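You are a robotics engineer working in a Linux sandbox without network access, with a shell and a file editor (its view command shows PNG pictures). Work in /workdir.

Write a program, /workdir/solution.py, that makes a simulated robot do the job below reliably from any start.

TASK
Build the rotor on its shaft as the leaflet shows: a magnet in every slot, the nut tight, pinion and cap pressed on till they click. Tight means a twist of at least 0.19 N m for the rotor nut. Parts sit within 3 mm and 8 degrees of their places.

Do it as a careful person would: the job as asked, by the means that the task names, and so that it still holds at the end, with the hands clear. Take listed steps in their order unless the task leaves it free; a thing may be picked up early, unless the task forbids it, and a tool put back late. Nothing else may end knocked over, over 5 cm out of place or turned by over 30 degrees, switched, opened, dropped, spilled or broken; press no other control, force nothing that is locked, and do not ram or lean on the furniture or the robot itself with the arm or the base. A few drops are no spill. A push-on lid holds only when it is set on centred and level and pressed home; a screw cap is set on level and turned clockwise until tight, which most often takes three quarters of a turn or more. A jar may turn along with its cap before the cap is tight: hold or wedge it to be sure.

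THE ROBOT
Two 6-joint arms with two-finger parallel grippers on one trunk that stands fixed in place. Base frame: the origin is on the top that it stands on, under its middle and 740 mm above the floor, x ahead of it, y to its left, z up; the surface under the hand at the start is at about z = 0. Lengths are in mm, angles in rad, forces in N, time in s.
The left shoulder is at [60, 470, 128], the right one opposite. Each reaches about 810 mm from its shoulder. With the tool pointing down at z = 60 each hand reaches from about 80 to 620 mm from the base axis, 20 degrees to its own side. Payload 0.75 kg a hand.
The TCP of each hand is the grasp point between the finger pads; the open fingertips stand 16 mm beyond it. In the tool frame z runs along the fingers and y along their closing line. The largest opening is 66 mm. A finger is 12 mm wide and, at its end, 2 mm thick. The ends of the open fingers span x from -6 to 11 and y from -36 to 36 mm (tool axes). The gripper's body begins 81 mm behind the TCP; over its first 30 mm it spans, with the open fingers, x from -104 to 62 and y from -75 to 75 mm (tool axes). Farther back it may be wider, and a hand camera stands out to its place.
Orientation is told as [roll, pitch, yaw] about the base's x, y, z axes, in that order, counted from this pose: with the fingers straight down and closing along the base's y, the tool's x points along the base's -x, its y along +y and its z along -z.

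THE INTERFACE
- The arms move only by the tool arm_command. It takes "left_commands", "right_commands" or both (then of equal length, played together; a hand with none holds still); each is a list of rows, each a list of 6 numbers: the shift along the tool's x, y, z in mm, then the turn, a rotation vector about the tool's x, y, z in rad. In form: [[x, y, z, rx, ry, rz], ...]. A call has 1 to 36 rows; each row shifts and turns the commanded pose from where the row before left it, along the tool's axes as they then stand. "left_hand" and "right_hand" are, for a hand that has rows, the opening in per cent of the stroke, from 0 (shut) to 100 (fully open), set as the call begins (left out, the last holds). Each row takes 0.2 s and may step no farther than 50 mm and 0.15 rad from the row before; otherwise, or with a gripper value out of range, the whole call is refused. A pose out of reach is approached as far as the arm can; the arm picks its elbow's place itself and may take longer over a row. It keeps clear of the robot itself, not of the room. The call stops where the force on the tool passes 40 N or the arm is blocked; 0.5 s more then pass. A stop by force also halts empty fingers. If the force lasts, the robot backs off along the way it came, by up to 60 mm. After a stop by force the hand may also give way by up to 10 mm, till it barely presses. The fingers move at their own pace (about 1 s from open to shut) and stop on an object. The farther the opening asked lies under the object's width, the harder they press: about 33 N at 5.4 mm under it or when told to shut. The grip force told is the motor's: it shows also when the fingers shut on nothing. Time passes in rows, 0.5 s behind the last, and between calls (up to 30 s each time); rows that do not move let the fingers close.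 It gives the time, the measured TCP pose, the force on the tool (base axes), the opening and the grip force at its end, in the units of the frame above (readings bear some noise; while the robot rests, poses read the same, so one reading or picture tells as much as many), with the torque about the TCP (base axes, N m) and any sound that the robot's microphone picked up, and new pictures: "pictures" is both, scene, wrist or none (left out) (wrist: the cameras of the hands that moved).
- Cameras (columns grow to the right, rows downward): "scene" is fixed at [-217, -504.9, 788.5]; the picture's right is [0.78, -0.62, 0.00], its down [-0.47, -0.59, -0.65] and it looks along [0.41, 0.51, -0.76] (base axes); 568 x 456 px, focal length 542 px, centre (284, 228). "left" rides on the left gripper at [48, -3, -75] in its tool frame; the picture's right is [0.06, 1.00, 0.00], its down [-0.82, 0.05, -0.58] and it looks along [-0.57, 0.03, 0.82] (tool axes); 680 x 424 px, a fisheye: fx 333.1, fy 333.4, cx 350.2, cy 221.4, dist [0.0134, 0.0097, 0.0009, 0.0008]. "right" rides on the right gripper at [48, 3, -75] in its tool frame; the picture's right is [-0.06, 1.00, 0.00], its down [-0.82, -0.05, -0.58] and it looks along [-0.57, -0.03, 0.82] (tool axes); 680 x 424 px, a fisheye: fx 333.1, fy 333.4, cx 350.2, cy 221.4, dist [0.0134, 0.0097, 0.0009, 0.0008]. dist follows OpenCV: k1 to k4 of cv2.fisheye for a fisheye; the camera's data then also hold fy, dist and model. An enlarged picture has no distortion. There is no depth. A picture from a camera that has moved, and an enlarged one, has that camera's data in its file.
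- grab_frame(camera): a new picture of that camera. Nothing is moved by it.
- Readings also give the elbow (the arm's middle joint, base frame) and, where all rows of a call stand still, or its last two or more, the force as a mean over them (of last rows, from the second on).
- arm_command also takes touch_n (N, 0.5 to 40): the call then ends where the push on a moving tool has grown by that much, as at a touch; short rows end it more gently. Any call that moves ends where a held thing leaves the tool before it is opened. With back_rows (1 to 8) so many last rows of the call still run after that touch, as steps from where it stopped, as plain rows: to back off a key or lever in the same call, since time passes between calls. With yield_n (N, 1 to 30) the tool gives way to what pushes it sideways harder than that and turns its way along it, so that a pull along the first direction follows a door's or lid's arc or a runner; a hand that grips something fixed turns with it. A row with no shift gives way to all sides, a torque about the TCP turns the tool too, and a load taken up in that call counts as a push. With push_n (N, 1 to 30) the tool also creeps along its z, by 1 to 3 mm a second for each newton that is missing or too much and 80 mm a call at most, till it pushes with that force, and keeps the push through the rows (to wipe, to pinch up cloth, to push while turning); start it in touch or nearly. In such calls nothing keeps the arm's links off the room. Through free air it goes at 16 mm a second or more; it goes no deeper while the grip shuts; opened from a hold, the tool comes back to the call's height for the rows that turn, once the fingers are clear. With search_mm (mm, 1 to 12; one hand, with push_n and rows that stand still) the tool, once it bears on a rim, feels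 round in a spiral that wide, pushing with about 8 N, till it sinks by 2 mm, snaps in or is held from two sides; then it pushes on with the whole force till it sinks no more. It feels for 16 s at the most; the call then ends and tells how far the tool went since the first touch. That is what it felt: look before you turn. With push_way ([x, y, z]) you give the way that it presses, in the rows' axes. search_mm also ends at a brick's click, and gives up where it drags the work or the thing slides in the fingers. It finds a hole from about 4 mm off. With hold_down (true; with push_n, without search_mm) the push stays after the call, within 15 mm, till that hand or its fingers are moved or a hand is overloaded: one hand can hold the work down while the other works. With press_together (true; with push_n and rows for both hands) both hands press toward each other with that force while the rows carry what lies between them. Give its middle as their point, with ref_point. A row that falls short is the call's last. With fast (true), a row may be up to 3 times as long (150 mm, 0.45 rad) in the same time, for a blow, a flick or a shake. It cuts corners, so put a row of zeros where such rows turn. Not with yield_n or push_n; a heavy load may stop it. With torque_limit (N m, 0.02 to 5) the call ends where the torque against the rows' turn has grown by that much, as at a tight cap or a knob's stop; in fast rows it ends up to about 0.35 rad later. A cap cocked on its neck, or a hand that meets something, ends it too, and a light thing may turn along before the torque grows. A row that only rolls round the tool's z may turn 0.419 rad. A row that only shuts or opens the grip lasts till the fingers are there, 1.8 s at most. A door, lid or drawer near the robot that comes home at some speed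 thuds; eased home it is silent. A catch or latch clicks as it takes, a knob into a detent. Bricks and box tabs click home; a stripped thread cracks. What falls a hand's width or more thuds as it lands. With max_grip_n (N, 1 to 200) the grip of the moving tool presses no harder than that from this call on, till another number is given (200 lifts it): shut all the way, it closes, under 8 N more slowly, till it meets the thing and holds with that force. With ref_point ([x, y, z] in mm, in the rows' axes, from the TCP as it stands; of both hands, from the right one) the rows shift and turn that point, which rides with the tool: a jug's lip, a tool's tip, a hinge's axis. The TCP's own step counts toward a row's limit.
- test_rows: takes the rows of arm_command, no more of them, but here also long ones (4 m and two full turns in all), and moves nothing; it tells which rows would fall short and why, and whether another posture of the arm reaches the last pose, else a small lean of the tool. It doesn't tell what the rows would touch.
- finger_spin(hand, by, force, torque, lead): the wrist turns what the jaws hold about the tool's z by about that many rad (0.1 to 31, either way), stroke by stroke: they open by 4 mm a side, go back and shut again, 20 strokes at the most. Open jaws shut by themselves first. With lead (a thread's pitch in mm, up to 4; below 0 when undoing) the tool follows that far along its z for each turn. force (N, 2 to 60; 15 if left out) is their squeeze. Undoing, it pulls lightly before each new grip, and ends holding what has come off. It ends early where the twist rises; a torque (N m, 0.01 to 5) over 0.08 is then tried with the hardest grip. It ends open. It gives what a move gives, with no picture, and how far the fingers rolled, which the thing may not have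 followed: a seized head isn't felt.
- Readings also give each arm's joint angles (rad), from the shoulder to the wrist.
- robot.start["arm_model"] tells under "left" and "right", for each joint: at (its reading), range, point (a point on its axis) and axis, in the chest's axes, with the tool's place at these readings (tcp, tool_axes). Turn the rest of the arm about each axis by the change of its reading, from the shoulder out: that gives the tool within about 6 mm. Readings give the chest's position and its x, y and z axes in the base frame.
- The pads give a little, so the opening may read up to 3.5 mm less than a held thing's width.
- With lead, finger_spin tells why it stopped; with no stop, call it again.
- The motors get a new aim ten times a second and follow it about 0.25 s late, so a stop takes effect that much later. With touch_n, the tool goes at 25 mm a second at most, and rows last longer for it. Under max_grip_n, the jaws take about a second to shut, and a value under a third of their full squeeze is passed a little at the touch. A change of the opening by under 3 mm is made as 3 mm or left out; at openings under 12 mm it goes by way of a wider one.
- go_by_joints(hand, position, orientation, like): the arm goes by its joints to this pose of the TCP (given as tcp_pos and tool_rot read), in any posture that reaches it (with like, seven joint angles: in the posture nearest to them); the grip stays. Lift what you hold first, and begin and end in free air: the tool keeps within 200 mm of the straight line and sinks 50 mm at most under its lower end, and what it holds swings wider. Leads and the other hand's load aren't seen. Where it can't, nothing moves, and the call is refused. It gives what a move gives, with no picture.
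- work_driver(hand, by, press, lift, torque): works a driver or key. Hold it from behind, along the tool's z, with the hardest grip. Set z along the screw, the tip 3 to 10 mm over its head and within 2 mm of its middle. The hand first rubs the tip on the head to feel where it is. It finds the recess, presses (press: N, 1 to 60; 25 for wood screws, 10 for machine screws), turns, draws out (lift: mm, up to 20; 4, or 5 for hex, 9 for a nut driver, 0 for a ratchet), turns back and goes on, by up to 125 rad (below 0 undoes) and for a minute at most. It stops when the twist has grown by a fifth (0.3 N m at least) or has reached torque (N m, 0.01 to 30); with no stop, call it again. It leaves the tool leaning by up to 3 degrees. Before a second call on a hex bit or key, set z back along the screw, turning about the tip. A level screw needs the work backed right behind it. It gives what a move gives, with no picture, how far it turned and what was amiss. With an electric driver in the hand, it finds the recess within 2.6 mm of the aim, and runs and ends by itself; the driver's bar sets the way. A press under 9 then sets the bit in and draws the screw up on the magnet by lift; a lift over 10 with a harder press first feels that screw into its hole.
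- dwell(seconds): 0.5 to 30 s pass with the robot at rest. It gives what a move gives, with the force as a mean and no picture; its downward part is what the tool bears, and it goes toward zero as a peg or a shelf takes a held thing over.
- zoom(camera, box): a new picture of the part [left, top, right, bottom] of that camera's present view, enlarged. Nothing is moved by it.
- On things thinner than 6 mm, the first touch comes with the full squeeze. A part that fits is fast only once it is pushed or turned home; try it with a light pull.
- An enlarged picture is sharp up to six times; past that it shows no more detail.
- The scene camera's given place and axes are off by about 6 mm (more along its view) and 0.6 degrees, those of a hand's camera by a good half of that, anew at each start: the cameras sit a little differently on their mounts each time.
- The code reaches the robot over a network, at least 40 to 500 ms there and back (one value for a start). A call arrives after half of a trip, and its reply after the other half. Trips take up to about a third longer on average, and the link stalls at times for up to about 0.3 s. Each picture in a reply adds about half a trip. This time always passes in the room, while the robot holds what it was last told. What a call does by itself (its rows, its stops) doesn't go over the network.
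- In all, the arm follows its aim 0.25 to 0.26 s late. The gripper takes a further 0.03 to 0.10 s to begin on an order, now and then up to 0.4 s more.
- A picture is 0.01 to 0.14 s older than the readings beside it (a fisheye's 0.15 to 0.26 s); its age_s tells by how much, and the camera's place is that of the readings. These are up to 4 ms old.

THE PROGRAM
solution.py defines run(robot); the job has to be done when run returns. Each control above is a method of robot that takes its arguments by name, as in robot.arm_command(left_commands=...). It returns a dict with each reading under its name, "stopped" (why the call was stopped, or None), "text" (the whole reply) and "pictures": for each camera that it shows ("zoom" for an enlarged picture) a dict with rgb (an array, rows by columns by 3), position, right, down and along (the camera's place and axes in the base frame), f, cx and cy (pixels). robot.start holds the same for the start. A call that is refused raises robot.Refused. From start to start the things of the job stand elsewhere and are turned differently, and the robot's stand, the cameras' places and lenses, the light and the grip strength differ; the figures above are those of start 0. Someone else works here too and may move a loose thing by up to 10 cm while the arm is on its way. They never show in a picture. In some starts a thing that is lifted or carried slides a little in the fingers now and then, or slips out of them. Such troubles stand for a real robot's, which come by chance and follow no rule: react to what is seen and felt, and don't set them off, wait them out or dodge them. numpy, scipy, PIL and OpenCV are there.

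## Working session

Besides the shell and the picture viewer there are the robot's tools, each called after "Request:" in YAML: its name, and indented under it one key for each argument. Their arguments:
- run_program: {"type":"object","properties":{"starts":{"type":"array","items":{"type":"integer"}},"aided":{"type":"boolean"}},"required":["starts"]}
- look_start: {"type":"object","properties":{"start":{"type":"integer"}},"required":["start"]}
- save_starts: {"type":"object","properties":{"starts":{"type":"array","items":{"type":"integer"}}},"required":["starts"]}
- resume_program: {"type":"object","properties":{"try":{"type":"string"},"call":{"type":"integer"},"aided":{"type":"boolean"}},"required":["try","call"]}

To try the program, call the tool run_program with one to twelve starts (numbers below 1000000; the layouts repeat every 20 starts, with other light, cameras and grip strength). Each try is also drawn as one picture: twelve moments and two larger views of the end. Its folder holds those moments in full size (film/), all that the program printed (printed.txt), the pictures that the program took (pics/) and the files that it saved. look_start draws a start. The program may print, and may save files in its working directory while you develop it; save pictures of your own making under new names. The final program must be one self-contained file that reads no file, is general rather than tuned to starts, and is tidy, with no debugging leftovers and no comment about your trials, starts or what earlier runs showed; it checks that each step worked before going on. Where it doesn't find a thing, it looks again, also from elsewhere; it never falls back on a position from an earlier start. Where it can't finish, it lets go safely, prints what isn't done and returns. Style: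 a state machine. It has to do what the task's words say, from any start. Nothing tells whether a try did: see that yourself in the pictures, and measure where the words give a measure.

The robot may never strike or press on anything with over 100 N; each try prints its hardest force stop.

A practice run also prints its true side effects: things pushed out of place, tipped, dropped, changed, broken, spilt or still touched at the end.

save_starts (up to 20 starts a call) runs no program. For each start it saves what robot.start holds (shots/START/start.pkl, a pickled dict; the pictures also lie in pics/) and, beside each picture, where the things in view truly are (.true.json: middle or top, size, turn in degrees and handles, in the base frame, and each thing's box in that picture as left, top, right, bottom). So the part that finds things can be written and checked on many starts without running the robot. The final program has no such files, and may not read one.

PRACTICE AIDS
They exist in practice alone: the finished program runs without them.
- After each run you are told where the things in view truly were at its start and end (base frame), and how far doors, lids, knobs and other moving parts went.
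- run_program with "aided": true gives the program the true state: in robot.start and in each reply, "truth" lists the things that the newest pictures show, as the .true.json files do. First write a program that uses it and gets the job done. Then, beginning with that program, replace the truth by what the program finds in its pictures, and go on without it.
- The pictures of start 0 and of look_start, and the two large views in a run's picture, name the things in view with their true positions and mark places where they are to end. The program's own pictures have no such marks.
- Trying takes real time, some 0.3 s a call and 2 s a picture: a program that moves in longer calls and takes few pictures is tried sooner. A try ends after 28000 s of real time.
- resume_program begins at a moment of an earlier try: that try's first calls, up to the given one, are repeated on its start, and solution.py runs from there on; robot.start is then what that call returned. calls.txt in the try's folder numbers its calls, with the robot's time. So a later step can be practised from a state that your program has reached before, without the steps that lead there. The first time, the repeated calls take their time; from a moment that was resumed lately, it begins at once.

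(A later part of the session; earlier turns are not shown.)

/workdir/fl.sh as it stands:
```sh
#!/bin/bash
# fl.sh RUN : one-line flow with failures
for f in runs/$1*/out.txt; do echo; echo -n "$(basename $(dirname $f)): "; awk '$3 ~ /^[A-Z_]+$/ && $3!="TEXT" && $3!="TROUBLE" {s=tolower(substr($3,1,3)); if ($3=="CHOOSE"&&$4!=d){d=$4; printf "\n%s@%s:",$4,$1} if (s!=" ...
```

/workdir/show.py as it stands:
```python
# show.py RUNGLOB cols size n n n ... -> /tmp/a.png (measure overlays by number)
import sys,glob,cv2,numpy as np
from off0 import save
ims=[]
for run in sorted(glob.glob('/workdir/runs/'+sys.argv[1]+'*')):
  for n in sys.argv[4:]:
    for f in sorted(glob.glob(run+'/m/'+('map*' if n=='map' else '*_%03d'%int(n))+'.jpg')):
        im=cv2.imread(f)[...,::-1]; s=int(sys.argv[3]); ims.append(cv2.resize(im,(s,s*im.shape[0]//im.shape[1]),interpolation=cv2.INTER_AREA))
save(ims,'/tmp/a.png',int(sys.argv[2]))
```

```bash
cd /workdir; cat fl2.sh; grep -n -E "INJECT|TROUBLE|Trouble" runs/045_start96/out.txt | head -30; awk '/ 15 ring/{f=1} f' runs/045_start96/out.txt | cut -c1-200 | head -60
```

```text
#!/bin/bash
# fl2.sh RUN : very compact flow
./fl.sh $1 | sed -E 's/\[F[0-9]+ q[0-9.]+\]/!/g; s/!+/!/g; s/(fin! ){3,}/fin!* /g; s/[0-9]+@[0-9]+: fin pic car (ent |car )*low ins!?( pre ins)*;//g; s/<the (right|left) arm was stopped>/<stop>/g; s/(scr )+/scr /g' | cut -c1-${W:-900}
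35:  67  144.3 TROUBLE the fingers missed the core
81: 123  256.7   INJECT drop 0.37 [100.1, -194.3, 163.7]
82: 125  259.7 TROUBLE the right arm was stopped
192: 253  512.4   INJECT drop 0.94 [181.8, 10.2, 151.9]
193: 255  515.3 TROUBLE the left arm was stopped
197: 259  519.7 TROUBLE the core is not on its seat
254: 353  692.5   INJECT drop 0.33 [153.1, -179.5, 162.5]
256: 355  695.3 TROUBLE the right arm was stopped
406: 604 1271.5 TROUBLE the seat of the ring does not show
411: 608 1276.2 TROUBLE the seat of the ring does not show
416: 612 1280.8 TROUBLE the seat of the ring does not show
479: 696 1449.3 TROUBLE no ring is to be found
 593 1237.2 CHOOSE 15 ring
 594 1244.9 FIND 15 ring
 597 1255.1   see 173 l bench r28 q1.00 v1.00 s2 hand[-2.6  0.  -4.   0.2 14.5 -0.2] own[   -2.1     1.5     0.1    -0.1    -0.3 -3064.1]
 597 1255.1 PICK 15 ring
 602 1263.9   see 174 l hand r28 q1.00 v0.88 s5 hand[-0.  0.  0.  0.  0. -0.] own[-1.1  0.   0.5  0.1 -0.9 -1.7]
 602 1263.9 CARRY 15 ring
 604 1271.5   see 175 l hand r28 q1.00 v0.88 s0 hand[-0.  0.  0.  0.  0.  0.] own[-0.   0.   0.   0.5  0.  -1. ]
 604 1271.5   see 176 l fixture r59 q0.00 v0.00 s0 FAIL
 604 1271.5 TROUBLE the seat of the ring does not show
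 604 1271.5 RECOVER 15 ring
 606 1274.1 CARRY 15 ring
 608 1276.2   see 177 l hand r28 q1.00 v0.88 s0 hand[-0.  0.  0.  0. -0.  0.] own[ 0.  -0.  -0.   0.4 -0.  -0.4]
 608 1276.2   see 178 l fixture r59 q0.00 v0.00 s0 FAIL
 608 1276.2 TROUBLE the seat of the ring does not show
 608 1276.2 RECOVER 15 ring
 610 1278.8 CARRY 15 ring
 612 1280.8   see 179 l hand r28 q1.00 v0.88 s0 hand[-0.  0.  0.  0.  0.  0.] own[-0.   0.   0.   0.3  0.1  0.4]
 612 1280.8   see 180 l fixture r59 q0.00 v0.00 s0 FAIL
 612 1280.8 TROUBLE the seat of the ring does not show
 612 1280.8 RECOVER 15 ring
 614 1283.4 PUT_BACK 15 ring
 617 1295.0 CHOOSE 15 ring
 619 1305.8 FIND 15 ring
 621 1312.4   see 181 r bench r28 q0.20 v1.00 s1 FAIL
 621 1312.4 SURVEY 15 ring
 629 1326.7 CHOOSE 15 ring
 630 1331.7 FETCH 15 ring
 630 1331.7 CHOOSE 15 ring
 631 1333.3 FETCH 15 ring
 631 1333.3 CHOOSE 15 ring
 631 1333.3 SURVEY 15 ring
 640 1345.8 CHOOSE 15 ring
 640 1345.8 FETCH 15 ring
 640 1345.8 CHOOSE 15 ring
 641 1350.7 FETCH 15 ring
 643 1355.1   see 182 r bench r28 q0.20 v1.00 s2 FAIL
 643 1355.1   see 183 r bench r28 q0.18 v1.00 s1 FAIL
 643 1355.1   see 184 r bench r28 q0.17 v1.00 s1 FAIL
 643 1355.1   see 185 r bench r28 q0.18 v1.00 s1 FAIL
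 643 1355.1   see 186 r bench r28 q0.24 v1.00 s1 FAIL
 643 1355.1   see 187 r bench r28 q0.18 v1.00 s2 FAIL
 643 1355.1   see 188 r bench r28 q0.24 v1.00 s1 FAIL
 643 1355.1   see 189 r bench r28 q0.28 v1.00 s0 FAIL
 643 1355.1   see 190 r bench r28 q0.21 v1.00 s0 FAIL
 643 1355.1 CHOOSE 15 ring
 643 1355.1 SURVEY 15 ring
 651 1369.4 CHOOSE 15 ring
 651 1369.4 FETCH 15 ring
 653 1372.6   see 191 r bench r28 q0.22 v1.00 s3 FAIL
 653 1372.6   see 192 r bench r28 q0.17 v1.00 s1 FAIL
 653 1372.6   see 193 r bench r28 q0.18 v1.00 s1 FAIL
 653 1372.6   see 194 r bench r28 q0.16 v1.00 s1 FAIL
 653 1372.6   see 195 r bench r28 q0.28 v1.00 s2 FAIL
 653 1372.6   see 196 r bench r28 q0.20 v1.00 s0 FAIL
 653 1372.6   see 197 r bench r28 q0.24 v1.00 s0 FAIL
 653 1372.6   see 198 r bench r28 q0.27 v1.00 s1 FAIL
 653 1372.6   see 199 r bench r28 q0.23 v1.00 s7 FAIL
 653 1372.6 CHOOSE 15 ring
 653 1372.6 SURVEY 15 ring
 662 1390.0 CHOOSE 15 ring
```

```bash
cd /workdir; for s in 96 101 100 106 107; do echo == $s; grep -n -E "TROUBLE" runs/045_start$s/out.txt | cut -c1-100 | tail -8; done; grep "fixture r59" runs/045_start97/out.txt | tail -12 | cut -c1-120; python3 show.py 045_start96 3 400 175 176 178; cat src/c_shapes.py
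```

```text
== 96
82: 125  259.7 TROUBLE the right arm was stopped
193: 255  515.3 TROUBLE the left arm was stopped
197: 259  519.7 TROUBLE the core is not on its seat
256: 355  695.3 TROUBLE the right arm was stopped
406: 604 1271.5 TROUBLE the seat of the ring does not show
411: 608 1276.2 TROUBLE the seat of the ring does not show
416: 612 1280.8 TROUBLE the seat of the ring does not show
479: 696 1449.3 TROUBLE no ring is to be found
== 101
189: 245  583.1 TROUBLE the left arm was stopped
201: 257  601.2 TROUBLE the core is not on its seat
213: 280  652.8 TROUBLE the right arm was stopped
265: 354  839.4 TROUBLE the right arm was stopped
402: 531 1311.1 TROUBLE the seat of the ring does not show
407: 535 1317.3 TROUBLE the seat of the ring does not show
412: 539 1323.5 TROUBLE the seat of the ring does not show
475: 622 1521.9 TROUBLE no ring is to be found
== 100
21:  51  131.6 TROUBLE the left arm was stopped
164: 229  516.2 TROUBLE the right arm was stopped
230: 301  688.0 TROUBLE the right arm was stopped
353: 455  988.0 TROUBLE the magnet does not enter
== 106
21:  51  110.3 TROUBLE the left arm was stopped
106: 142  288.5 TROUBLE the right arm was stopped
305: 362  705.4 TROUBLE the right arm was stopped
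556: 503 1045.4 TROUBLE no magnet is to be found
== 107
255: 331  681.4 TROUBLE the seat of the core does not show
271: 362  763.0 TROUBLE the seat of the core does not show
276: 366  767.5 TROUBLE the seat of the core does not show
281: 370  772.2 TROUBLE the seat of the core does not show
297: 403  852.0 TROUBLE the seat of the core does not show
302: 407  856.5 TROUBLE the seat of the core does not show
307: 411  861.0 TROUBLE the seat of the core does not show
323: 445  941.9 TROUBLE the seat of the core does not show
 863 1842.8   see 306 l fixture r59 q1.00 v0.49 s3 hand[-6.3  1.5 -0.4  0.5  9.8 -3.7] own[ 0.  -0.  -0.1 -0.  -0.   0. 
 865 1845.4   see 308 l fixture r59 q1.00 v0.54 s0 hand[ 0.2 -0.3 -0.  -0.2  0.4  2.2] own[ 0.  0.  0. -0. -0. -0.]
 903 1916.7   see 316 l fixture r59 q0.85 v0.79 s1 hand[-0.5  1.6  0.6  2.2 -7.   2.1] own[-0.  0. -0. -0. -0. -0.]
 906 1920.4   see 318 l fixture r59 q0.99 v0.57 s0 hand[ 0.1 -0.2  0.1 -0.1 -0.3 -0.9] own[-0.  0. -0. -0. -0.  0.]
 976 2029.8   see 333 r fixture r59 q0.95 v0.93 s0 hand[-0.1  0.7 -0.2  1.6 -0.2  2.1] own[ 0. -0. -0.  0. -0. -0.]
 981 2036.9   see 335 r fixture r59 q0.98 v0.43 s2 hand[ 0.3 -0.4  0.2  0.1  0.5  0.1] own[ 0.   0.  -0.  -0.1  0.  -0. 
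 986 2043.3   see 337 r fixture r59 q1.00 v0.43 s1 hand[ 0.2  0.  -0.  -0.2 -0.1  0.2] own[ 0.   0.  -0.  -0.1  0.  -0. 
1013 2096.2   see 343 l fixture r59 q0.95 v0.83 s0 hand[-0.3  0.1 -0.2  2.8  0.1 -2.3] own[ 0. -0. -0. -0. -0. -0.]
1021 2108.0   see 345 l fixture r59 q0.99 v0.52 s3 hand[ 0.6 -0.   0.2 -0.   0.   0.3] own[ 0.  -0.  -0.   0.2  0.  -0. 
1025 2112.9   see 347 l fixture r59 q0.99 v0.51 s2 hand[-0.2 -0.1 -0.2 -0.2  1.2  0. ] own[-0.  0. -0.  0.  0. -0.]
1055 2170.8   see 354 r fixture r59 q0.90 v0.96 s0 hand[ 0.4  0.4  0.6  2.5 -3.6 -0.5] own[-0. -0. -0.  0. -0.  0.]
1060 2177.9   see 356 r fixture r59 q1.00 v0.67 s1 hand[ 0.  -0.5 -0.1 -1.   1.2 -0.1] own[ 0. -0. -0.  0.  0. -0.]


# ---------------------------------------------------------------- the parts' edges
# An edge point is a row: its place, its direction, the side that is known to be the brighter one, and
# the side from which alone it shows (+1 left, -1 right, 0 either). Outlines have their inside on the left.

def arc(radius, z, bright=0, centre=(0, 0), count=None):
    count = count or int(np.clip(radius * 4, 20, 72))
    angle = 2 * np.pi * (np.arange(count) + 0.5) / count
    c, s, one = np.cos(angle), np.sin(angle), np.ones(count)
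    return np.c_[centre[0] + radius * c, centre[1] + radius * s, z * one, -s, c, 0 * one, bright * one, 0 * one]


def stroke(a, b, bright=0, count=8):
    a, b = np.array(a, float), np.array(b, float)
    t = 0.1 + 0.8 * (np.arange(count) + 0.5) / count
    return np.c_[a + t[:, None] * (b - a), np.tile(np.r_[(b - a) / norm(b - a), bright, 0], (count, 1))]


def outline(corners, z, bright=0, counts=(8,), closed=True):
    ends = list(zip(corners, [*corners[1:], corners[0]]))[:None if closed else -1]
    return np.vstack([stroke((*a, z), (*b, z), bright, counts[i % len(counts)]) for i, (a, b) in enumerate(ends)])


def oblong(half_x, half_y, z, bright=0, counts=(8,)):
    corners = [(half_x, -half_y), (half_x, half_y), (-half_x, half_y), (-half_x, -half_y)]
    return outline(corners, z, bright, counts)


def moved(pose, edges):
    return np.c_[apply(pose, edges[:, :3]), edges[:, 3:6] @ pose[:3, :3].T, edges[:, 6:]]


def seen_from(side, edges):
    return np.c_[edges[:, :7], np.full(len(edges), side)]


def around(edges, count, first=0.0):
    return np.vstack([moved(upright(0, 0, 0, first + 2 * np.pi * i / count), edges) for i in range(count)])


def keyed_bore(z, bright=-1):
    bore = arc(8.3, z, bright)
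    keyway = outline([(7.93, -2.45), (11.05, -2.45), (11.05, 2.45), (7.93, 2.45)], z, bright, (6,), closed=False)
    return np.vstack([bore[bore[:, 0] < 7.7], keyway])


class Shape:
    """A part as the camera sees it. Its origin is the middle of its underside.

    face: the edges of one level face, by which it is found; others: further edges;
    posts: upright cylinders (radius, foot, top) that hide edges; period: the turn that maps it on itself;
    grain: how close its edges lie to each other.
    """

    def __init__(self, radius, height, period, face, others=(), posts=(), grain=1.2):
        self.radius, self.height, self.period, self.posts, self.grain = radius, height, period, posts, grain
        self.face = np.vstack(face)
        self.edges = np.vstack([self.face, *others])
        self.level = float(np.median(self.face[:, 2]))

    def shown(self, edges, eye):
        """Those of the edges that show from a place."""
        points = edges[:, :3]
        ray = eye - points
        hidden = (edges[:, 3] * ray[:, 1] - edges[:, 4] * ray[:, 0]) * edges[:, 7] < 0
        for radius, foot, top in self.posts:
            enter = np.maximum((foot - points[:, 2]) / ray[:, 2], 0)
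            leave = (top - 0.05 - points[:, 2]) / ray[:, 2]
            nearest = -(points[:, :2] * ray[:, :2]).sum(1) / (ray[:, :2] ** 2).sum(1)
            t = np.clip(nearest, enter, np.maximum(enter, leave))
            hidden |= (leave > enter) & (np.hypot(*(points[:, :2] + t[:, None] * ray[:, :2]).T) < radius)
        return edges[~hidden]

    def within(self, posts, edges=()):
        """The same shape among more things that hide it, and with their edges."""
        return Shape(self.radius, self.height, self.period, [self.face], [self.edges[len(self.face):], *edges],
                     [*self.posts, *posts], self.grain)


COLLAR, STACK_TOP, SHAFT_TOP = 46.0, 102.0, 114.6
SLOT_RADIUS, SLOT_ANGLES = 21.0, np.radians(30 + 60 * np.arange(6))
GEAR_HEIGHT, JOURNAL_TOP = 14.0, 32.0

HEXAGON = [(13.86 * np.cos(a), 13.86 * np.sin(a)) for a in np.radians(60 * np.arange(6))]
PLATE = [seen_from(1, oblong(42, 42, 6.4, counts=(20,))), seen_from(-1, oblong(42, 42, 1.4, counts=(20,))),
         around(arc(6.35, 8.9, 1, (32, 32)), 4)]
SHAFT_END = [arc(7, SHAFT_TOP, count=40), arc(4.2, SHAFT_TOP, -1, count=32)]
KEY = np.vstack([stroke((10, y, 50), (10, y, 98), count=10) for y in (-1, 1)])
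SLOTS = around(moved(frame((SLOT_RADIUS, 0, 0)), oblong(2.95, 9.45, 20, -1, (8, 3))), 6, SLOT_ANGLES[0])
TEETH = around(outline([(8.2, -1.35), (10.5, -0.7), (10.5, 0.7), (8.2, 1.35)], GEAR_HEIGHT, 0, (2,), False), 12)

FIXTURE = Shape(59, SHAFT_TOP, np.pi / 2, PLATE, [arc(26, 39.9), arc(15.5, COLLAR, 1), *SHAFT_END],
                [(25.9, 0, 39.9), (15.4, 40, COLLAR), (9, COLLAR, 102), (8.1, 102, SHAFT_TOP - 1)])
STACK = Shape(28, STACK_TOP, 0, [arc(28, STACK_TOP)])
RING = Shape(28, 8, 2 * np.pi, [arc(28, 8), keyed_bore(8, 0)])
CORE = Shape(28, 20, 2 * np.pi, [arc(28, 20), keyed_bore(20), SLOTS])
NUT = Shape(14, 10.2, np.pi / 3, [outline(HEXAGON, 9.2), arc(8.23, 9.2, -1)], [arc(9.25, 10.2), arc(11, 10.2)])
BEARING = Shape(15, 9, 0, [arc(radius, 8.3) for radius in (14.92, 12.22, 7.8, 5.11)],
                [*(arc(radius, 9) for radius in (14.24, 12.89, 7.13, 5.79)), seen_from(-1, arc(14.92, 0.65))],
                grain=0.3)
CAP = Shape(8.5, 15, 0, [arc(8.5, 13.5), arc(7, 15)])
MAGNET_FACE = oblong(1.8, 8.3, 20, 0, (16, 10))
MAGNET_FACE[MAGNET_FACE[:, 3] != 0, 6] = 1  # between fingers or in a slot, the chamfers at the ends are dark
MAGNET = Shape(10, 20, np.pi, [MAGNET_FACE, seen_from(-1, oblong(2.5, 9, 19.3, 0, (16, 6)))],
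               [seen_from(-1, oblong(2.5, 9, 0.7, 0, (24, 6)))], grain=0.3)
SUNK_MAGNET = Shape(10, 20, np.pi, [MAGNET_FACE], grain=0.3)
LOOSE_MAGNET = Shape(10, 20, np.pi, [oblong(1.8, 8.3, 20, 0, (16, 6)), oblong(2.5, 9, 19.3, 0, (16, 6))], grain=0.3)
SIDELONG_MAGNET = Shape(10, 18, np.pi, [oblong(1.8, 9.3, 18, 0, (16, 6)), oblong(2.5, 10, 17.3, 0, (16, 6))], grain=0.3)
FLAT_MAGNET = Shape(13, 5, np.pi, [oblong(9.3, 8.3, 5, 0, (12,)), oblong(10, 9, 4.3, 0, (12,))], grain=0.3)
PINION = Shape(10.5, JOURNAL_TOP, np.pi / 6, [TEETH], [arc(3.8, JOURNAL_TOP, count=32), arc(4.8, JOURNAL_TOP - 1)],
               [(5, GEAR_HEIGHT, JOURNAL_TOP - 1)])


def fingers(opening):
    """The outline of the fingertips, in the hand's axes."""
    y = opening / 2
    corners = [(-11.2, y + 7.85, 14), (-8.4, y + 1.55, 0), (-8.4, y, 0), (1.7, y, 0), (6.0, y + 1.1, 14)]
    one = np.vstack([stroke(a, b, -1, count) for a, b, count in zip(corners, corners[1:], (10, 4, 12, 10))])
    shape = Shape(10, 0, 0, [one, one * [1, -1, 1, 1, -1, 1, -1, 1]])
    shape.level = 0.0
    return shape


def finger_bodies(opening):
    """For each finger the corners of a convex body that holds it, with a margin."""
    y = opening / 2
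    one = np.array([(x, y + dy, z) for xs, ys, z in (((-9.4, 2.7), (-0.7, 2.5), -0.7), ((-24, 26), (4, 34), 66))
                    for x in xs for dy in ys])
    return one, one * [1, -1, 1]
```

```bash
cd /workdir; cat src/d_vision.py src/e_eye.py
```

```text
# ---------------------------------------------------------------- measuring in pictures

class Picture:
    """A picture and its lens. Points and poses are given in the camera's axes."""

    def __init__(self, data):
        self.rgb = data["rgb"]
        axes = np.column_stack([data["right"], data["down"], data["along"]])
        self.pose = frame(data["position"], rot(rotvec(axes)))
        self.focal = np.array([data["f"], data.get("fy") or data["f"]])
        self.centre = np.array([data["cx"], data["cy"]]) - 0.5
        self.dist = data["dist"] if data.get("model") == "fisheye" else None
        self.smooth = cv2.GaussianBlur(self.rgb.astype(np.float32), (0, 0), 0.9)
        self.clear = np.ones(self.rgb.shape[:2], np.uint8)

    def project(self, points):
        points = np.asarray(points, float)
        if self.dist is None:
            return self.centre + self.focal * points[..., :2] / np.maximum(points[..., 2:], 1)
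        off = np.linalg.norm(points[..., :2], axis=-1, keepdims=True) + 1e-9
        angle = np.arctan2(off, points[..., 2:])
        bent = angle * np.polyval([*self.dist[::-1], 1], angle ** 2)
        return self.centre + self.focal * bent * points[..., :2] / off

    def cover(self, points):
        """Mark what the convex body with these corners hides."""
        hull = cv2.convexHull(np.clip(self.project(points), -3e4, 3e4).astype(np.int32))
        cv2.fillConvexPoly(self.clear, hull, 0)

    def sample(self, image, pixels, border=cv2.BORDER_REPLICATE):
        pixels = pixels.astype(np.float32)
        return cv2.remap(image, pixels[..., 0], pixels[..., 1], cv2.INTER_LINEAR, borderMode=border)

    def sees(self, pixels):
        return self.sample(self.clear, pixels, cv2.BORDER_CONSTANT) > 0

    def flatten(self, plane, xs, ys):
        """The picture laid on a plane (rows along its y), and where it is in view."""
        x, y = np.meshgrid(xs, ys)
        pixels = self.project(apply(plane, np.dstack([x, y, 0 * x])))
        shrink = (xs[1] - xs[0]) * self.focal[0] / norm(apply(plane, [xs.mean(), ys.mean(), 0]))
        image = self.smooth if self.dist is None else self.rgb.astype(np.float32)
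        if shrink > 2:
            image = cv2.GaussianBlur(image, (0, 0), 0.4 * shrink)
        return self.sample(image, pixels), self.sees(pixels)


BINS = 24


def edge_maps(image, seen):
    """For each direction across an edge, how well each pixel shows an edge that brightens that way."""
    image = np.sqrt(image + 10) * 16
    gx, gy = (cv2.Sobel(image, cv2.CV_32F, dx, 1 - dx, scale=0.25) for dx in (1, 0))
    strongest = (gx ** 2 + gy ** 2).argmax(2)[..., None]
    gx, gy = (np.take_along_axis(g, strongest, 2)[..., 0] for g in (gx, gy))
    size = np.hypot(gx, gy) + 1e-6
    weight = size ** 2 / (size ** 2 + 100) * cv2.erode(seen.astype(np.uint8), np.ones((3, 3)))
    maps = []
    for angle in 2 * np.pi * np.arange(BINS) / BINS:
        along = np.maximum((gx * np.cos(angle) + gy * np.sin(angle)) / size, 0).astype(np.float32)
        maps.append(cv2.GaussianBlur(weight * along ** 8, (0, 0), 0.9))
    return maps + [maps[i] + maps[(i + BINS // 2) % BINS] for i in range(BINS)]


def match(picture, shape, guess, reach, turn, scales=(1.0,)):
    """The poses near a guess at which the shape's face lies best on the picture's edges, and their turns.

    There is one for each scale, the best first.
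    """
    step = float(np.clip(shape.radius / 60, 0.15, 0.8))
    slack = int(reach / step) + 1
    half = slack + int(np.abs(shape.face[:, :2]).max() * 1.42 * max(scales) / step) + 2
    grid = step * np.arange(-half, half + 1)
    plane = guess @ frame((0, 0, shape.level))
    maps = edge_maps(*picture.flatten(plane, grid, grid))
    eye = inv(guess)[:3, 3]
    turn = min(turn, shape.period / 2)
    best = {scale: (-1.0,) for scale in scales}
    for yaw in np.linspace(-turn, turn, 2 * int(turn * shape.radius / (2.5 * step) + 0.5) + 1):
        edges = shape.shown(moved(upright(0, 0, 0, yaw), shape.face), eye)
        sink = (eye[2] - shape.level) / (eye[2] - edges[:, 2:3])
        places = eye[:2] + (edges[:, :2] - eye[:2]) * sink
        across = np.arctan2(edges[:, 4], edges[:, 3]) + np.where(edges[:, 6] < 0, -np.pi / 2, np.pi / 2)
        layers = np.round(across / (2 * np.pi) * BINS).astype(int) % BINS + BINS * (edges[:, 6] == 0)
        for scale in scales:
            corners = np.round(places * scale / step).astype(int) + half - slack
            score = np.zeros((2 * slack + 1,) * 2, np.float32)
            for layer, (x, y) in zip(layers.tolist(), np.clip(corners, 0, 2 * (half - slack)).tolist()):
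                score += maps[layer][y:y + 2 * slack + 1, x:x + 2 * slack + 1]
            _, peak, _, place = cv2.minMaxLoc(score)
            best[scale] = max(best[scale], (peak / len(edges), yaw, scale, place))
    results = []
    for _, yaw, scale, place in sorted(best.values(), reverse=True):
        found = plane @ upright(*(step * (np.array(place) - slack)), 0, yaw)
        found[:3, 3] /= scale
        results.append((found @ frame((0, 0, -shape.level)), yaw))
    return results


def edge_offsets(picture, pixels, normals, bright, reach):
    """How far along its normal each pixel is from the likeliest edge within its reach, and which have one."""
    steps = np.arange(-np.ceil(reach.max()) - 2, np.ceil(reach.max()) + 2.1, 0.5)
    line = pixels[:, None] + steps[None, :, None] * normals[:, None]
    aside = normals[:, None, ::-1] * [1, -1]
    profile = np.sqrt(sum(picture.sample(picture.smooth, line + k * aside) for k in (-1.5, 0, 1.5)) / 3 + 10)
    slope = 16 * (profile[:, 3:] ** 2 - profile[:, :-3] ** 2) / (2 * profile.mean(1, keepdims=True))
    size, places = np.linalg.norm(slope, axis=2), (steps[3:] + steps[:-3]) / 2
    low, mid, high = size[:, :-2], size[:, 1:-1], size[:, 2:]
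    away = places[1:-1] / reach[:, None]
    peaks = (mid >= low) & (mid > high) & (mid > 4) & (np.abs(away) < 1)
    peaks &= slope[:, 1:-1].sum(2) * bright[:, None] >= 0
    score = peaks * np.sqrt(mid) * np.exp(-away ** 2)
    pick = np.arange(len(pixels)), score.argmax(1)
    fine = 0.25 * (low - high)[pick] / np.minimum((low - 2 * mid + high)[pick], -1e-6)
    return places[1:-1][pick[1]] + fine, peaks[pick]


class Fit:
    """A shape fitted to a pinhole picture's edges, from a start pose and a prior with a covariance.

    pose: the result; twist and spread: its offset from the prior and its covariance; surprise: that offset's
    square in standard deviations;
    seen: the share of the edges in view; quality: the share of those that lie on an edge of the picture.
    """

    def __init__(self, picture, shape, prior, covariance, start):
        self.twist, self.spread = between(prior, start), covariance
        self.seen = self.quality = self.surprise = 0.0
        stiffness = np.linalg.inv(covariance)
        for turn, slack in enumerate(np.minimum((1.2, 0.8, 0.6, 0.45, 0.3, 0.25, 0.25), shape.grain)):
            self.pose = prior @ nudge(self.twist)
            edges = shape.shown(shape.face if turn < 2 else shape.edges, inv(self.pose)[:3, 3])
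            offsets, found, rows, scale = self.compare(picture, edges, slack, turn >= 2)
            if found.sum() < 8:
                return
            noise = 0.1 + 0.3 * slack
            misses, step = offsets[found] / scale, np.zeros(6)
            rows = rows[found] / scale
            for width in (1.0, 0.5, 0.3):
                weights = 1 / (1 + ((misses - rows @ step) / (width * slack)) ** 2) / noise ** 2
                self.spread = np.linalg.inv((rows.T * weights) @ rows + stiffness)
                step = self.spread @ (rows.T @ (weights * misses) - stiffness @ self.twist)
            self.twist = between(prior, self.pose @ nudge(step))
        self.pose = prior @ nudge(self.twist)
        self.seen = len(found) / len(edges)
        self.surprise = self.twist @ stiffness @ self.twist
        self.quality = np.sum(np.abs(misses - rows @ step) < max(0.14, 0.6 / scale)) / len(found)

    def compare(self, picture, edges, slack, widen):
        """For the edge points in view: offsets in pixels, which were found, their Jacobian, pixels per mm."""
        points = apply(self.pose, edges[:, :3])
        pixels = picture.project(points)
        along = picture.project(apply(self.pose, edges[:, :3] + 0.1 * edges[:, 3:6])) - pixels
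        normals = along[:, ::-1] * [1, -1] / (np.linalg.norm(along, axis=1, keepdims=True) + 1e-9)
        pull = np.c_[normals, -(normals * points[:, :2]).sum(1) / points[:, 2]] * picture.focal[0] / points[:, 2:]
        pull = pull @ self.pose[:3, :3]
        rows = np.c_[pull, np.cross(edges[:, :3], pull)]
        scale = picture.focal[0] / np.median(points[:, 2])
        doubt = 3 * np.sqrt(((rows @ self.spread) * rows).sum(1)) * widen
        reach = np.maximum(slack * scale, 1.5) + np.minimum(doubt, 2 * scale)
        ends = pixels[:, None] + (reach + 2)[:, None, None] * normals[:, None] * np.array([[-1], [1]])
        use = picture.sees(ends).all(1)
        if not use.any():
            return np.zeros(0), np.zeros(0, bool), rows[use], scale
        return *edge_offsets(picture, pixels[use], normals[use], edges[use, 6], reach[use]), rows[use], scale


# ---------------------------------------------------------------- an arm that corrects itself by its camera

BENCH, FIXED, HELD = "bench", "fixture", "hand"
JOINT_DRIFT = 0.004


class Eye(Drive):
    """Keeps a Kalman filter on the joints' offsets (6), the camera's mount (6) and the fixture's place (3)."""

    def __init__(self, robot, side):
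        super().__init__(robot, side)
        self.lens = inv(self.chain.pose(self.joints)) @ Picture(robot.start["pictures"][side]).pose
        self.looked_from = self.joints
        self.forget()

    def forget(self):
        self.offsets, self.mount, self.fixture = np.zeros(6), self.lens.copy(), np.eye(4)
        self.doubt = np.diag(np.square([0.01] + [0.03] * 5 + [3] * 3 + [0.006] * 3 + [30, 30, 0.2]))

    def hand(self, joints=None):
        """Where the hand truly is, as far as that is known."""
        return self.chain.pose((self.joints if joints is None else joints) + self.offsets)

    def camera(self, picture=None):
        return self.hand(picture and picture.joints) @ self.mount

    def develop(self, data):
        picture = Picture(data)
        picture.joints = self.chain.solve(picture.pose @ inv(self.lens), self.joints)
        travel = norm(picture.joints - self.looked_from)
        self.doubt[:6, :6] += np.eye(6) * (JOINT_DRIFT ** 2 * travel + 0.0003 ** 2)
        self.looked_from = picture.joints
        return picture

    def sight(self, picture, base, place, change=np.zeros(15)):
        """The pose in the camera's axes of a thing with this place on the bench, the fixture or the hand."""
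        hand = self.chain.pose(picture.joints + self.offsets + change[:6])
        bases = {BENCH: np.eye(4), FIXED: slid(self.fixture, *change[12:]), HELD: hand}
        return inv(hand @ self.mount @ nudge(change[6:12])) @ bases[base] @ place

    def measure(self, picture, shape, base, place, own, reach=0, turn=0, scales=(1.0,), least=0.6):
        """Fit a shape near a place and learn from it. Gives its place, or None.

        own: by how much the place is in doubt, as shifts and turns in the base's axes;
        reach, turn and scales: how widely to search for it first.
        """
        starts = [(self.sight(picture, base, place), 0)]
        if reach:
            starts = match(picture, shape, starts[0][0], reach, turn, scales)
            if turn > 0.3:
                place = place @ upright(0, 0, 0, starts[0][1])
        prior = self.sight(picture, base, place)
        slopes = np.transpose([between(prior, self.sight(picture, base, place, 1e-4 * e)) for e in np.eye(15)]) / 1e-4
        own = np.kron(np.eye(2), place[:3, :3].T) * own
        covariance = slopes @ self.doubt @ slopes.T + own @ own.T
        fits = [Fit(picture, shape, prior, covariance, start) for start, _ in starts]
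        fit = max(fits, key=lambda fit: fit.quality - 0.005 * fit.surprise)
        if fit.quality < least or fit.seen < 0.15 or fit.surprise > 60:
            return None
        gain = self.doubt @ slopes.T @ np.linalg.inv(covariance)
        change = gain @ fit.twist
        self.doubt -= gain @ (covariance - fit.spread) @ gain.T
        self.offsets += change[:6]
        self.mount = self.mount @ nudge(change[6:12])
        self.fixture = slid(self.fixture, *change[12:])
        return inv(self.sight(picture, base, np.eye(4))) @ fit.pose
```

View /tmp/a.png

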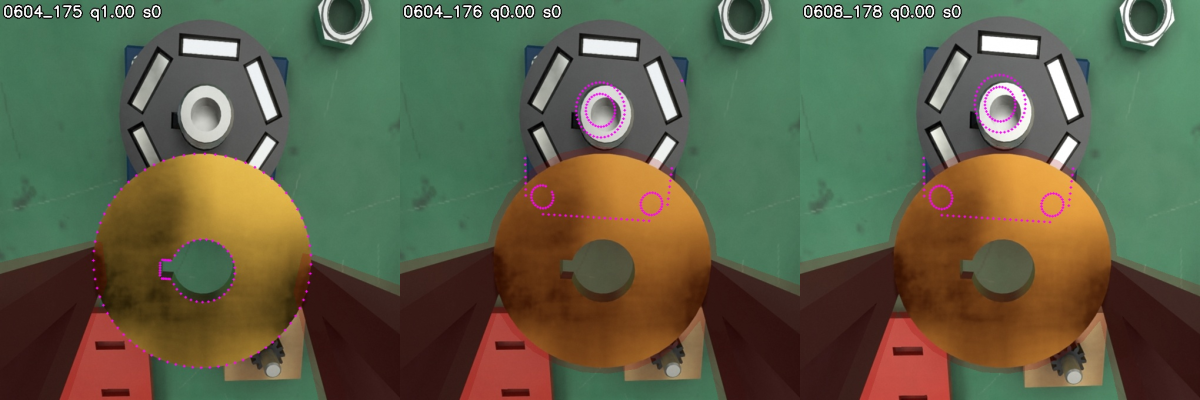

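```bash
cd /workdir; cat rec.py; cat devrun.py; sed -n 380,404p runs/045_start96/out.txt | cut -c1-160
```

```text
# offline: saved measurements
import sys,pickle,glob,time; sys.path.insert(0,'/workdir')
import subprocess
from prog import *
import prog
from off0 import save
from devrun import overlay
np.set_printoptions(suppress=True, precision=2, linewidth=200)
def rec(f):
    d=pickle.load(open(f,'rb')); p=Picture.__new__(Picture); p.__dict__.update(d['pic']); p.rgb=cv2.imdecode(d['png'],1); p.clear=cv2.imdecode(d['clear'],0)
    p.smooth=cv2.GaussianBlur(p.rgb.astype(np.float32),(0,0),0.9); d['p']=p; d['f']=f
    e=Eye.__new__(Eye); e.chain=d['chain']; e.side=d['side']; e.joints=p.joints; e.width=d['width']; e.__dict__.update({k:v.copy() for k,v in d['state'].items()}); d['e']=e
    return d
def recs(run,*ns,base=None,radius=None,height=None):
    for f in sorted(glob.glob('/workdir/runs/%s*/m/*.pkl'%run)):
        if ns and int(f[-7:-4]) not in ns: continue
        if base or radius or height:
            d=pickle.load(open(f,'rb'))
            if (base and d['base']!=base) or (radius and d['shape'].radius!=radius) or (height and d['shape'].height!=height): continue
        yield rec(f)
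def bundle(items,build,params,slacks=(1.0,0.5,0.3),prior=None):
    """items: dicts with p,pose; build(params,item)->(list of edge arrays, posts)"""
    from scipy.optimize import least_squares
    names=list(params); x=np.array([params[k] for k in names],float); poses=[d['pose'] for d in items]
    for slack in slacks:
        obs=[]
        for d,T in zip(items,poses):
            G,posts=build(dict(zip(names,x)),d); E=np.vstack(G); gid=np.concatenate([[i]*len(g) for i,g in enumerate(G)])
            sh=Shape(1,1,0,[E],posts=posts); E2=sh.shown(np.c_[E,np.arange(len(E))],inv(T)[:3,3]); idx=E2[:,8].astype(int); p=d['p']
            px=p.project(apply(T,E2[:,:3])); al=p.project(apply(T,E2[:,:3]+.1*E2[:,3:6]))-px; n=al[:,::-1]*[1,-1]/np.linalg.norm(al,axis=1,keepdims=True)
            sc=p.focal[0]/apply(T,E2[:,:3])[:,2]; reach=np.maximum(slack*sc,1.5)
            use=p.sees(px[:,None]+(reach+2)[:,None,None]*n[:,None]*np.array([[-1],[1]])).all(1)
            off,found=edge_offsets(p,px[use],n[use],E2[use,6],reach[use])
            obs.append((idx[use][found],(px[use]+off[:,None]*n[use])[found],n[use][found],sc[use][found],gid[idx[use]],found))
        def res(v,split=False):
            R=[]
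            for i,(d,T,(idx,px,n,sc,_,_)) in enumerate(zip(items,poses,obs)):
                E=np.vstack(build(dict(zip(names,v[:len(x)])),d)[0]); w=v[len(x)+6*i:len(x)+6*i+6]
                R.append(((px-d['p'].project(apply(T@nudge(w),E[idx,:3])))*n).sum(1)/sc)
            if split: return R
            if prior: R+=[between(d['pose'],T@nudge(v[len(x)+6*i:len(x)+6*i+6]))/prior*0.1 for i,(d,T) in enumerate(zip(items,poses))]
            return np.concatenate(R+[(v[:len(x)]-x)*0.01])
        v0=np.r_[x,np.zeros(6*len(items))]; N=[len(o[0]) for o in obs]; S=np.zeros((len(res(v0)),len(v0)),bool); S[:,:len(x)]=1; a=0
        for i,n in enumerate(N): S[a:a+n,len(x)+6*i:len(x)+6*i+6]=1; a+=n
        if prior:
            for i in range(len(N)): S[a:a+6,len(x)+6*i:len(x)+6*i+6]=1; a+=6
        from scipy.optimize._numdiff import approx_derivative,group_columns
        g=group_columns(S); v=v0
        for it in range(5):
            r=res(v); J=approx_derivative(res,v,method='2-point',abs_step=1e-5,sparsity=(S,g)).toarray(); w=1/(1+(r/(0.25*slack))**2); w[sum(N):]=1
            H=(J.T*w)@J; v=v-np.linalg.solve(H,J.T@(w*r))
        R=res(v,True); x=v[:len(x)]; poses=[T@nudge(v[len(x)+6*i:len(x)+6*i+6]) for i,T in enumerate(poses)]
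    sd=np.sqrt(np.diag(np.linalg.inv(H)))[:len(x)]*0.08
    print(' '.join('%s=%.2f(%.2f)'%t for t in zip(names,x,sd)))
    gid=np.concatenate([o[4] for o in obs]); fo=np.concatenate([o[5] for o in obs]); R=np.concatenate(R)
    print(' | '.join('g%d n%d f%.2f ok%.2f'%(g,(gid==g).sum(),fo[gid==g].mean(),(np.abs(R[gid[fo]==g])<.12).sum()/(gid==g).sum()) for g in np.unique(gid)))
    return dict(zip(names,x)),poses
_F=prog.Fit; FITS=[]
def _Fit(*a): f=_F(*a); FITS.append(f); return f
prog.Fit=_Fit
def redo(d,shape=None,own=None,*a,place=None,**k):
    FITS.clear(); e=d['e']; e.__dict__.update({k:v.copy() for k,v in d['state'].items()}); h=e.hand()
    r=e.measure(d['p'],shape or d['shape'],d['base'],d['place'] if place is None else place,d['own'] if own is None else own,*(a or d['a']),**(k or d['k']))
    f=max(FITS,key=lambda f:f.quality-0.005*f.surprise); f.move=between(h,e.hand()); f.result=r; return f
# dev-only harness: logs, overlays, checkpoints
import sys,os,pickle,json,time,glob,traceback,io,re
import numpy as np,cv2
import prog as P
np.set_printoptions(suppress=True, precision=2, linewidth=200)
CFG=json.load(open('/workdir/cfg.json'))
class Proxy:
    def __init__(s,robot): s._r=robot; s.start=robot.start; s.Refused=robot.Refused; s.n=0; s.L=[]; s.clock=0
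    def __getattr__(s,name):
        if name.startswith('_'): raise AttributeError(name)
        f=getattr(s._r,name)
        def g(**k):
            if name=='arm_command' and INJ.get('now') in INJ.get('steps',{}):
                key=[x for x in k if x.endswith('_commands')][0]; side=key[:-9]; rows=k[key]
                if len(rows)>6:
                    fr=INJ['steps'].pop(INJ['now']); r=g(**{key:rows[:max(1,int(fr*len(rows)))]})
                    log('  INJECT drop',round(fr,2),r[side+'_tcp_pos'])
                    g(**{key:[[0]*6],side+'_hand':min(100,(r[side+'_width']+9)/.66)}); r=dict(g(**{key:[[0]*6],side+'_hand':0}))
                    r['stopped']='left'; return r
            try: r=f(**k)
            except s.Refused as e: log('REFUSED',name,str(e)[:300]); raise
            s.n+=1; s.clock=r.get('clock',s.clock)
            s.L.append((s.n,name,k,{a:b for a,b in r.items() if a!='pictures'}))
            extra=[l for l in r['text'].split('\n') if not re.match(r'(clock|left_|right_|chest |stops so far|(left|right) joints allow)',l) and l.strip()]
            if name not in('zoom','grab_frame') and (extra or r['stopped']): log('  TEXT',name,r['stopped'],' | '.join(extra)[:500])
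            return r
        return g
R=None;OUT=None;INJ={}
def log(*a): print('%4d %6.1f'%(R.n,R.clock),*a,file=OUT,flush=True)
def overlay(pic,shape,pose,text):
    im=pic.rgb.copy(); im[pic.clear==0]=(im[pic.clear==0]*0.8+[30,0,0]).astype(np.uint8)
    e=shape.shown(shape.edges,P.inv(pose)[:3,3])
    for u in pic.project(P.apply(pose,e[:,:3])):
        if np.abs(u).max()<3000: cv2.circle(im,tuple(np.round(u*16).astype(int).tolist()),26,(255,0,255),-1,cv2.LINE_AA,4)
    cv2.putText(im,text,(5,28),0,0.85,(0,0,0),5); cv2.putText(im,text,(5,28),0,0.85,(255,255,255),2)
    return im
class Pk(pickle.Pickler):
    def persistent_id(s,o): return 'robot' if o is R else 'big' if isinstance(o,np.ndarray) and o.size>1e5 else None
class Up(pickle.Unpickler):
    def persistent_load(s,i): return R if i=='robot' else np.zeros((424,680,3),np.uint8)
def patch():
    os.makedirs('m',exist_ok=True); os.makedirs('ck',exist_ok=True)
    m0=P.Eye.measure; F0=P.Fit; last=[]; cnt=[0]
    def Fit(*a): f=F0(*a); last.append(f); return f
    P.Fit=Fit
    def measure(s,pic,shape,base,place,own,*a,**k):
        h0=s.hand(); fx=s.fixture.copy(); state={x:np.copy(getattr(s,x)) for x in('offsets','mount','fixture','doubt')}
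        last.clear(); r=m0(s,pic,shape,base,place,own,*a,**k); f=max(last,key=lambda f:f.quality-0.005*f.surprise); cnt[0]+=1
        sur=f.surprise; d=P.between(P.inv(fx)@h0,P.inv(s.fixture)@s.hand())
        name='%04d_%03d'%(R.n,cnt[0])
        log('  see',name[5:],s.side[0],base,'r%g'%shape.radius,'q%.2f v%.2f s%.0f'%(f.quality,f.seen,sur),'FAIL' if r is None else 'hand%s own%s'%(np.r_[d[:3],d[3:]*1e3].round(1),np.r_[(r-place)[:3,3],P.rotvec(r[:3,:3]@place[:3,:3].T)*1e3].round(1)))
        cv2.imwrite('m/%s.jpg'%name,overlay(pic,shape,f.pose,'%s q%.2f s%.0f'%(name,f.quality,sur))[...,::-1])
        d={x:y for x,y in pic.__dict__.items() if x not in('smooth','rgb','clear')}
        pickle.dump(dict(pic=d,png=cv2.imencode('.png',pic.rgb)[1],clear=cv2.imencode('.png',pic.clear)[1],state=state,side=s.side,shape=shape,base=base,place=place,own=own,a=a,k=k,r=r,pose=f.pose,width=s.width,chain=s.chain),open('m/%s.pkl'%name,'wb'))
        return r
    P.Eye.measure=measure
    f0=P.Drive.follow
    def follow(s,path,*a,**k):
        j=s.joints; r=f0(s,path,*a,**k); e=s.joints-path[-1]
        if CFG.get('moves'): log('   mv',s.side[0],len(path),'way',np.sign(np.round(path[-1]-(path[-2] if len(path)>1 else j),4)).astype(int),'miss',(e*1e3).round().astype(int),(s.chain.motion(s.joints)[1]@e)[:3].round(1),'' if r else 'SHORT')
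        R.L.append((R.n,'follow',dict(side=s.side,start=j,path=path,end=s.joints,sag=s.more_sag.copy(),play=s.more_play.copy(),weight=s.weight,free=k.get('free',True)),{}))
        return r
    P.Drive.follow=follow
    B0=P.BenchMap.__init__
    def binit(s,*a,**k): B0(s,*a,**k); cv2.imwrite('m/map%04d.jpg'%R.n,np.clip(s.image,0,255).astype(np.uint8)[...,::-1])
    P.BenchMap.__init__=binit
    T0=P.Trouble.__init__
    def tinit(s,*a):
        T0(s,*a)
        if 'out of reach' not in str(a): log('TROUBLE',*a)
    P.Trouble.__init__=tinit
    for name in P.STATES:
        def wrap(name,f):
            def g(s):
                Pk(open('ck/%04d_%s_%d.pkl'%(R.n,name,s.done),'wb')).dump((name,s))
                if CFG.get('stop') and [name,s.done]==CFG['stop']: log('stop'); return None
                log(name.upper(),s.done,P.STEPS[s.done].kind if s.done<len(P.STEPS) else '')
                INJ['now']=s.done if name=='carry' else None
                try: return f(s)
                finally:
                    for x in('miss','sunk','short','check','note'):
                        if x in s.__dict__: v=s.__dict__.pop(x); log('  =',x,np.round(v,3) if isinstance(v,(float,np.ndarray)) else v)
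            return g
        setattr(P.Job,name,wrap(name,getattr(P.Job,name)))
def run(robot):
    global R,OUT
    R=Proxy(robot); OUT=open('out.txt','w'); patch()
    if CFG.get('drop'):
        rng=np.random.default_rng(int(np.sum(R.start['pictures']['scene']['rgb'])))
        INJ['steps']={int(rng.choice(eval(grp))):rng.uniform(0.25,1.0) for grp in CFG['drop'].split('/')}; log('inject',INJ['steps'])
    try:
        if CFG.get('resume'):
            f=CFG['resume']; R.n=int(os.path.basename(f)[:4]); state,job=Up(open('/workdir/'+f,'rb')).load()
            for o in (job,*job.arms.values()):
                for k,v in eval(open('/workdir/defaults.txt').read()).items(): o.__dict__.setdefault(k,v)
            if CFG.get('exec'): exec(open('/workdir/'+CFG['exec']).read(),dict(P.__dict__,job=job,log=log,R=R))
            else: job.run(CFG.get('state') or state)
        else: P.Job(R).run()
    except Exception as e:
        log(traceback.format_exc()[-1200:]); print('crash',repr(e)[:100])
    finally: pickle.dump(R.L,open('log.pkl','wb'))
 574 1206.5 PICK 14 magnet
 578 1212.7   see 164 r hand r10 q0.97 v1.00 s1 hand[-0.  0. -0.  0.  0. -0.] own[ 0.2 -0.1 -0.3  0.4 -4.7  0.9]
 578 1212.7 CARRY 14 magnet
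 581 1221.8   see 165 r hand r10 q0.95 v1.00 s0 hand[-0.  0. -0. -0.  0. -0.] own[-0.   0.   0.1 -0.  -1.2 -0.6]
 581 1221.8   see 166 r fixture r28 q1.00 v0.59 s0 hand[ 1.2  0.1 -1.3 -2.3 -3.8 -3.8] own[ 0.  -0.  -0.   0.  -0.1  2.6]
 581 1221.8 ENTER 14 magnet
 585 1226.8   see 167 r hand r10 q0.99 v1.00 s0 hand[ 0.  0.  0. -0. -0. -0.] own[ 0.   0.   0.  -0.  -0.2  0.4]
 585 1226.8   see 168 r fixture r28 q1.00 v0.56 s12 hand[ 0.3 -1.   1.4  1.2 -1.3  1.2] own[-0.1 -0.2 -0.   0.  -0.6  0.4]
 588 1230.2   see 169 r hand r10 q0.99 v1.00 s0 hand[ 0. -0. -0.  0. -0.  0.] own[ 0.  -0.  -0.1  0.1 -0.  -0.3]
 588 1230.2   see 170 r fixture r28 q1.00 v0.55 s1 hand[-0.1  0.   0.3  0.  -0.2  0.2] own[-0.   0.  -0.  -0.3 -0.4  0.5]
 589 1232.8   = miss [-0.49  0.11]
 589 1232.8   = sunk 10.423
 589 1232.8 LOWER 14 magnet
 591 1235.4   = short 8.026
 591 1235.4 INSPECT 14 magnet
 593 1237.2   see 171 r fixture r28 q0.97 v0.64 s10 hand[ 0.3  0.1 -1.8 -2.6 -0.4  2.6] own[ 0.1  0.1  0.1  0.4  0.8 -6.7]
 593 1237.2   see 172 r fixture r10 q1.00 v1.00 s0 hand[ 0.   0.1 -0.   0.1 -0.3 -2. ] own[ 0.   0.1  0.  -0.9  1.7  3.5]
 593 1237.2   = check [-0.02  0.1   0.03 -0.    0.    0.  ]
 593 1237.2 CHOOSE 15 ring
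 594 1244.9 FIND 15 ring
 597 1255.1   see 173 l bench r28 q1.00 v1.00 s2 hand[-2.6  0.  -4.   0.2 14.5 -0.2] own[   -2.1     1.5     0.1    -0.1    -0.3 -3064.1]
 597 1255.1 PICK 15 ring
 602 1263.9   see 174 l hand r28 q1.00 v0.88 s5 hand[-0.  0.  0.  0.  0. -0.] own[-1.1  0.   0.5  0.1 -0.9 -1.7]
 602 1263.9 CARRY 15 ring
 604 1271.5   see 175 l hand r28 q1.00 v0.88 s0 hand[-0.  0.  0.  0.  0.  0.] own[-0.   0.   0.   0.5  0.  -1. ]
```

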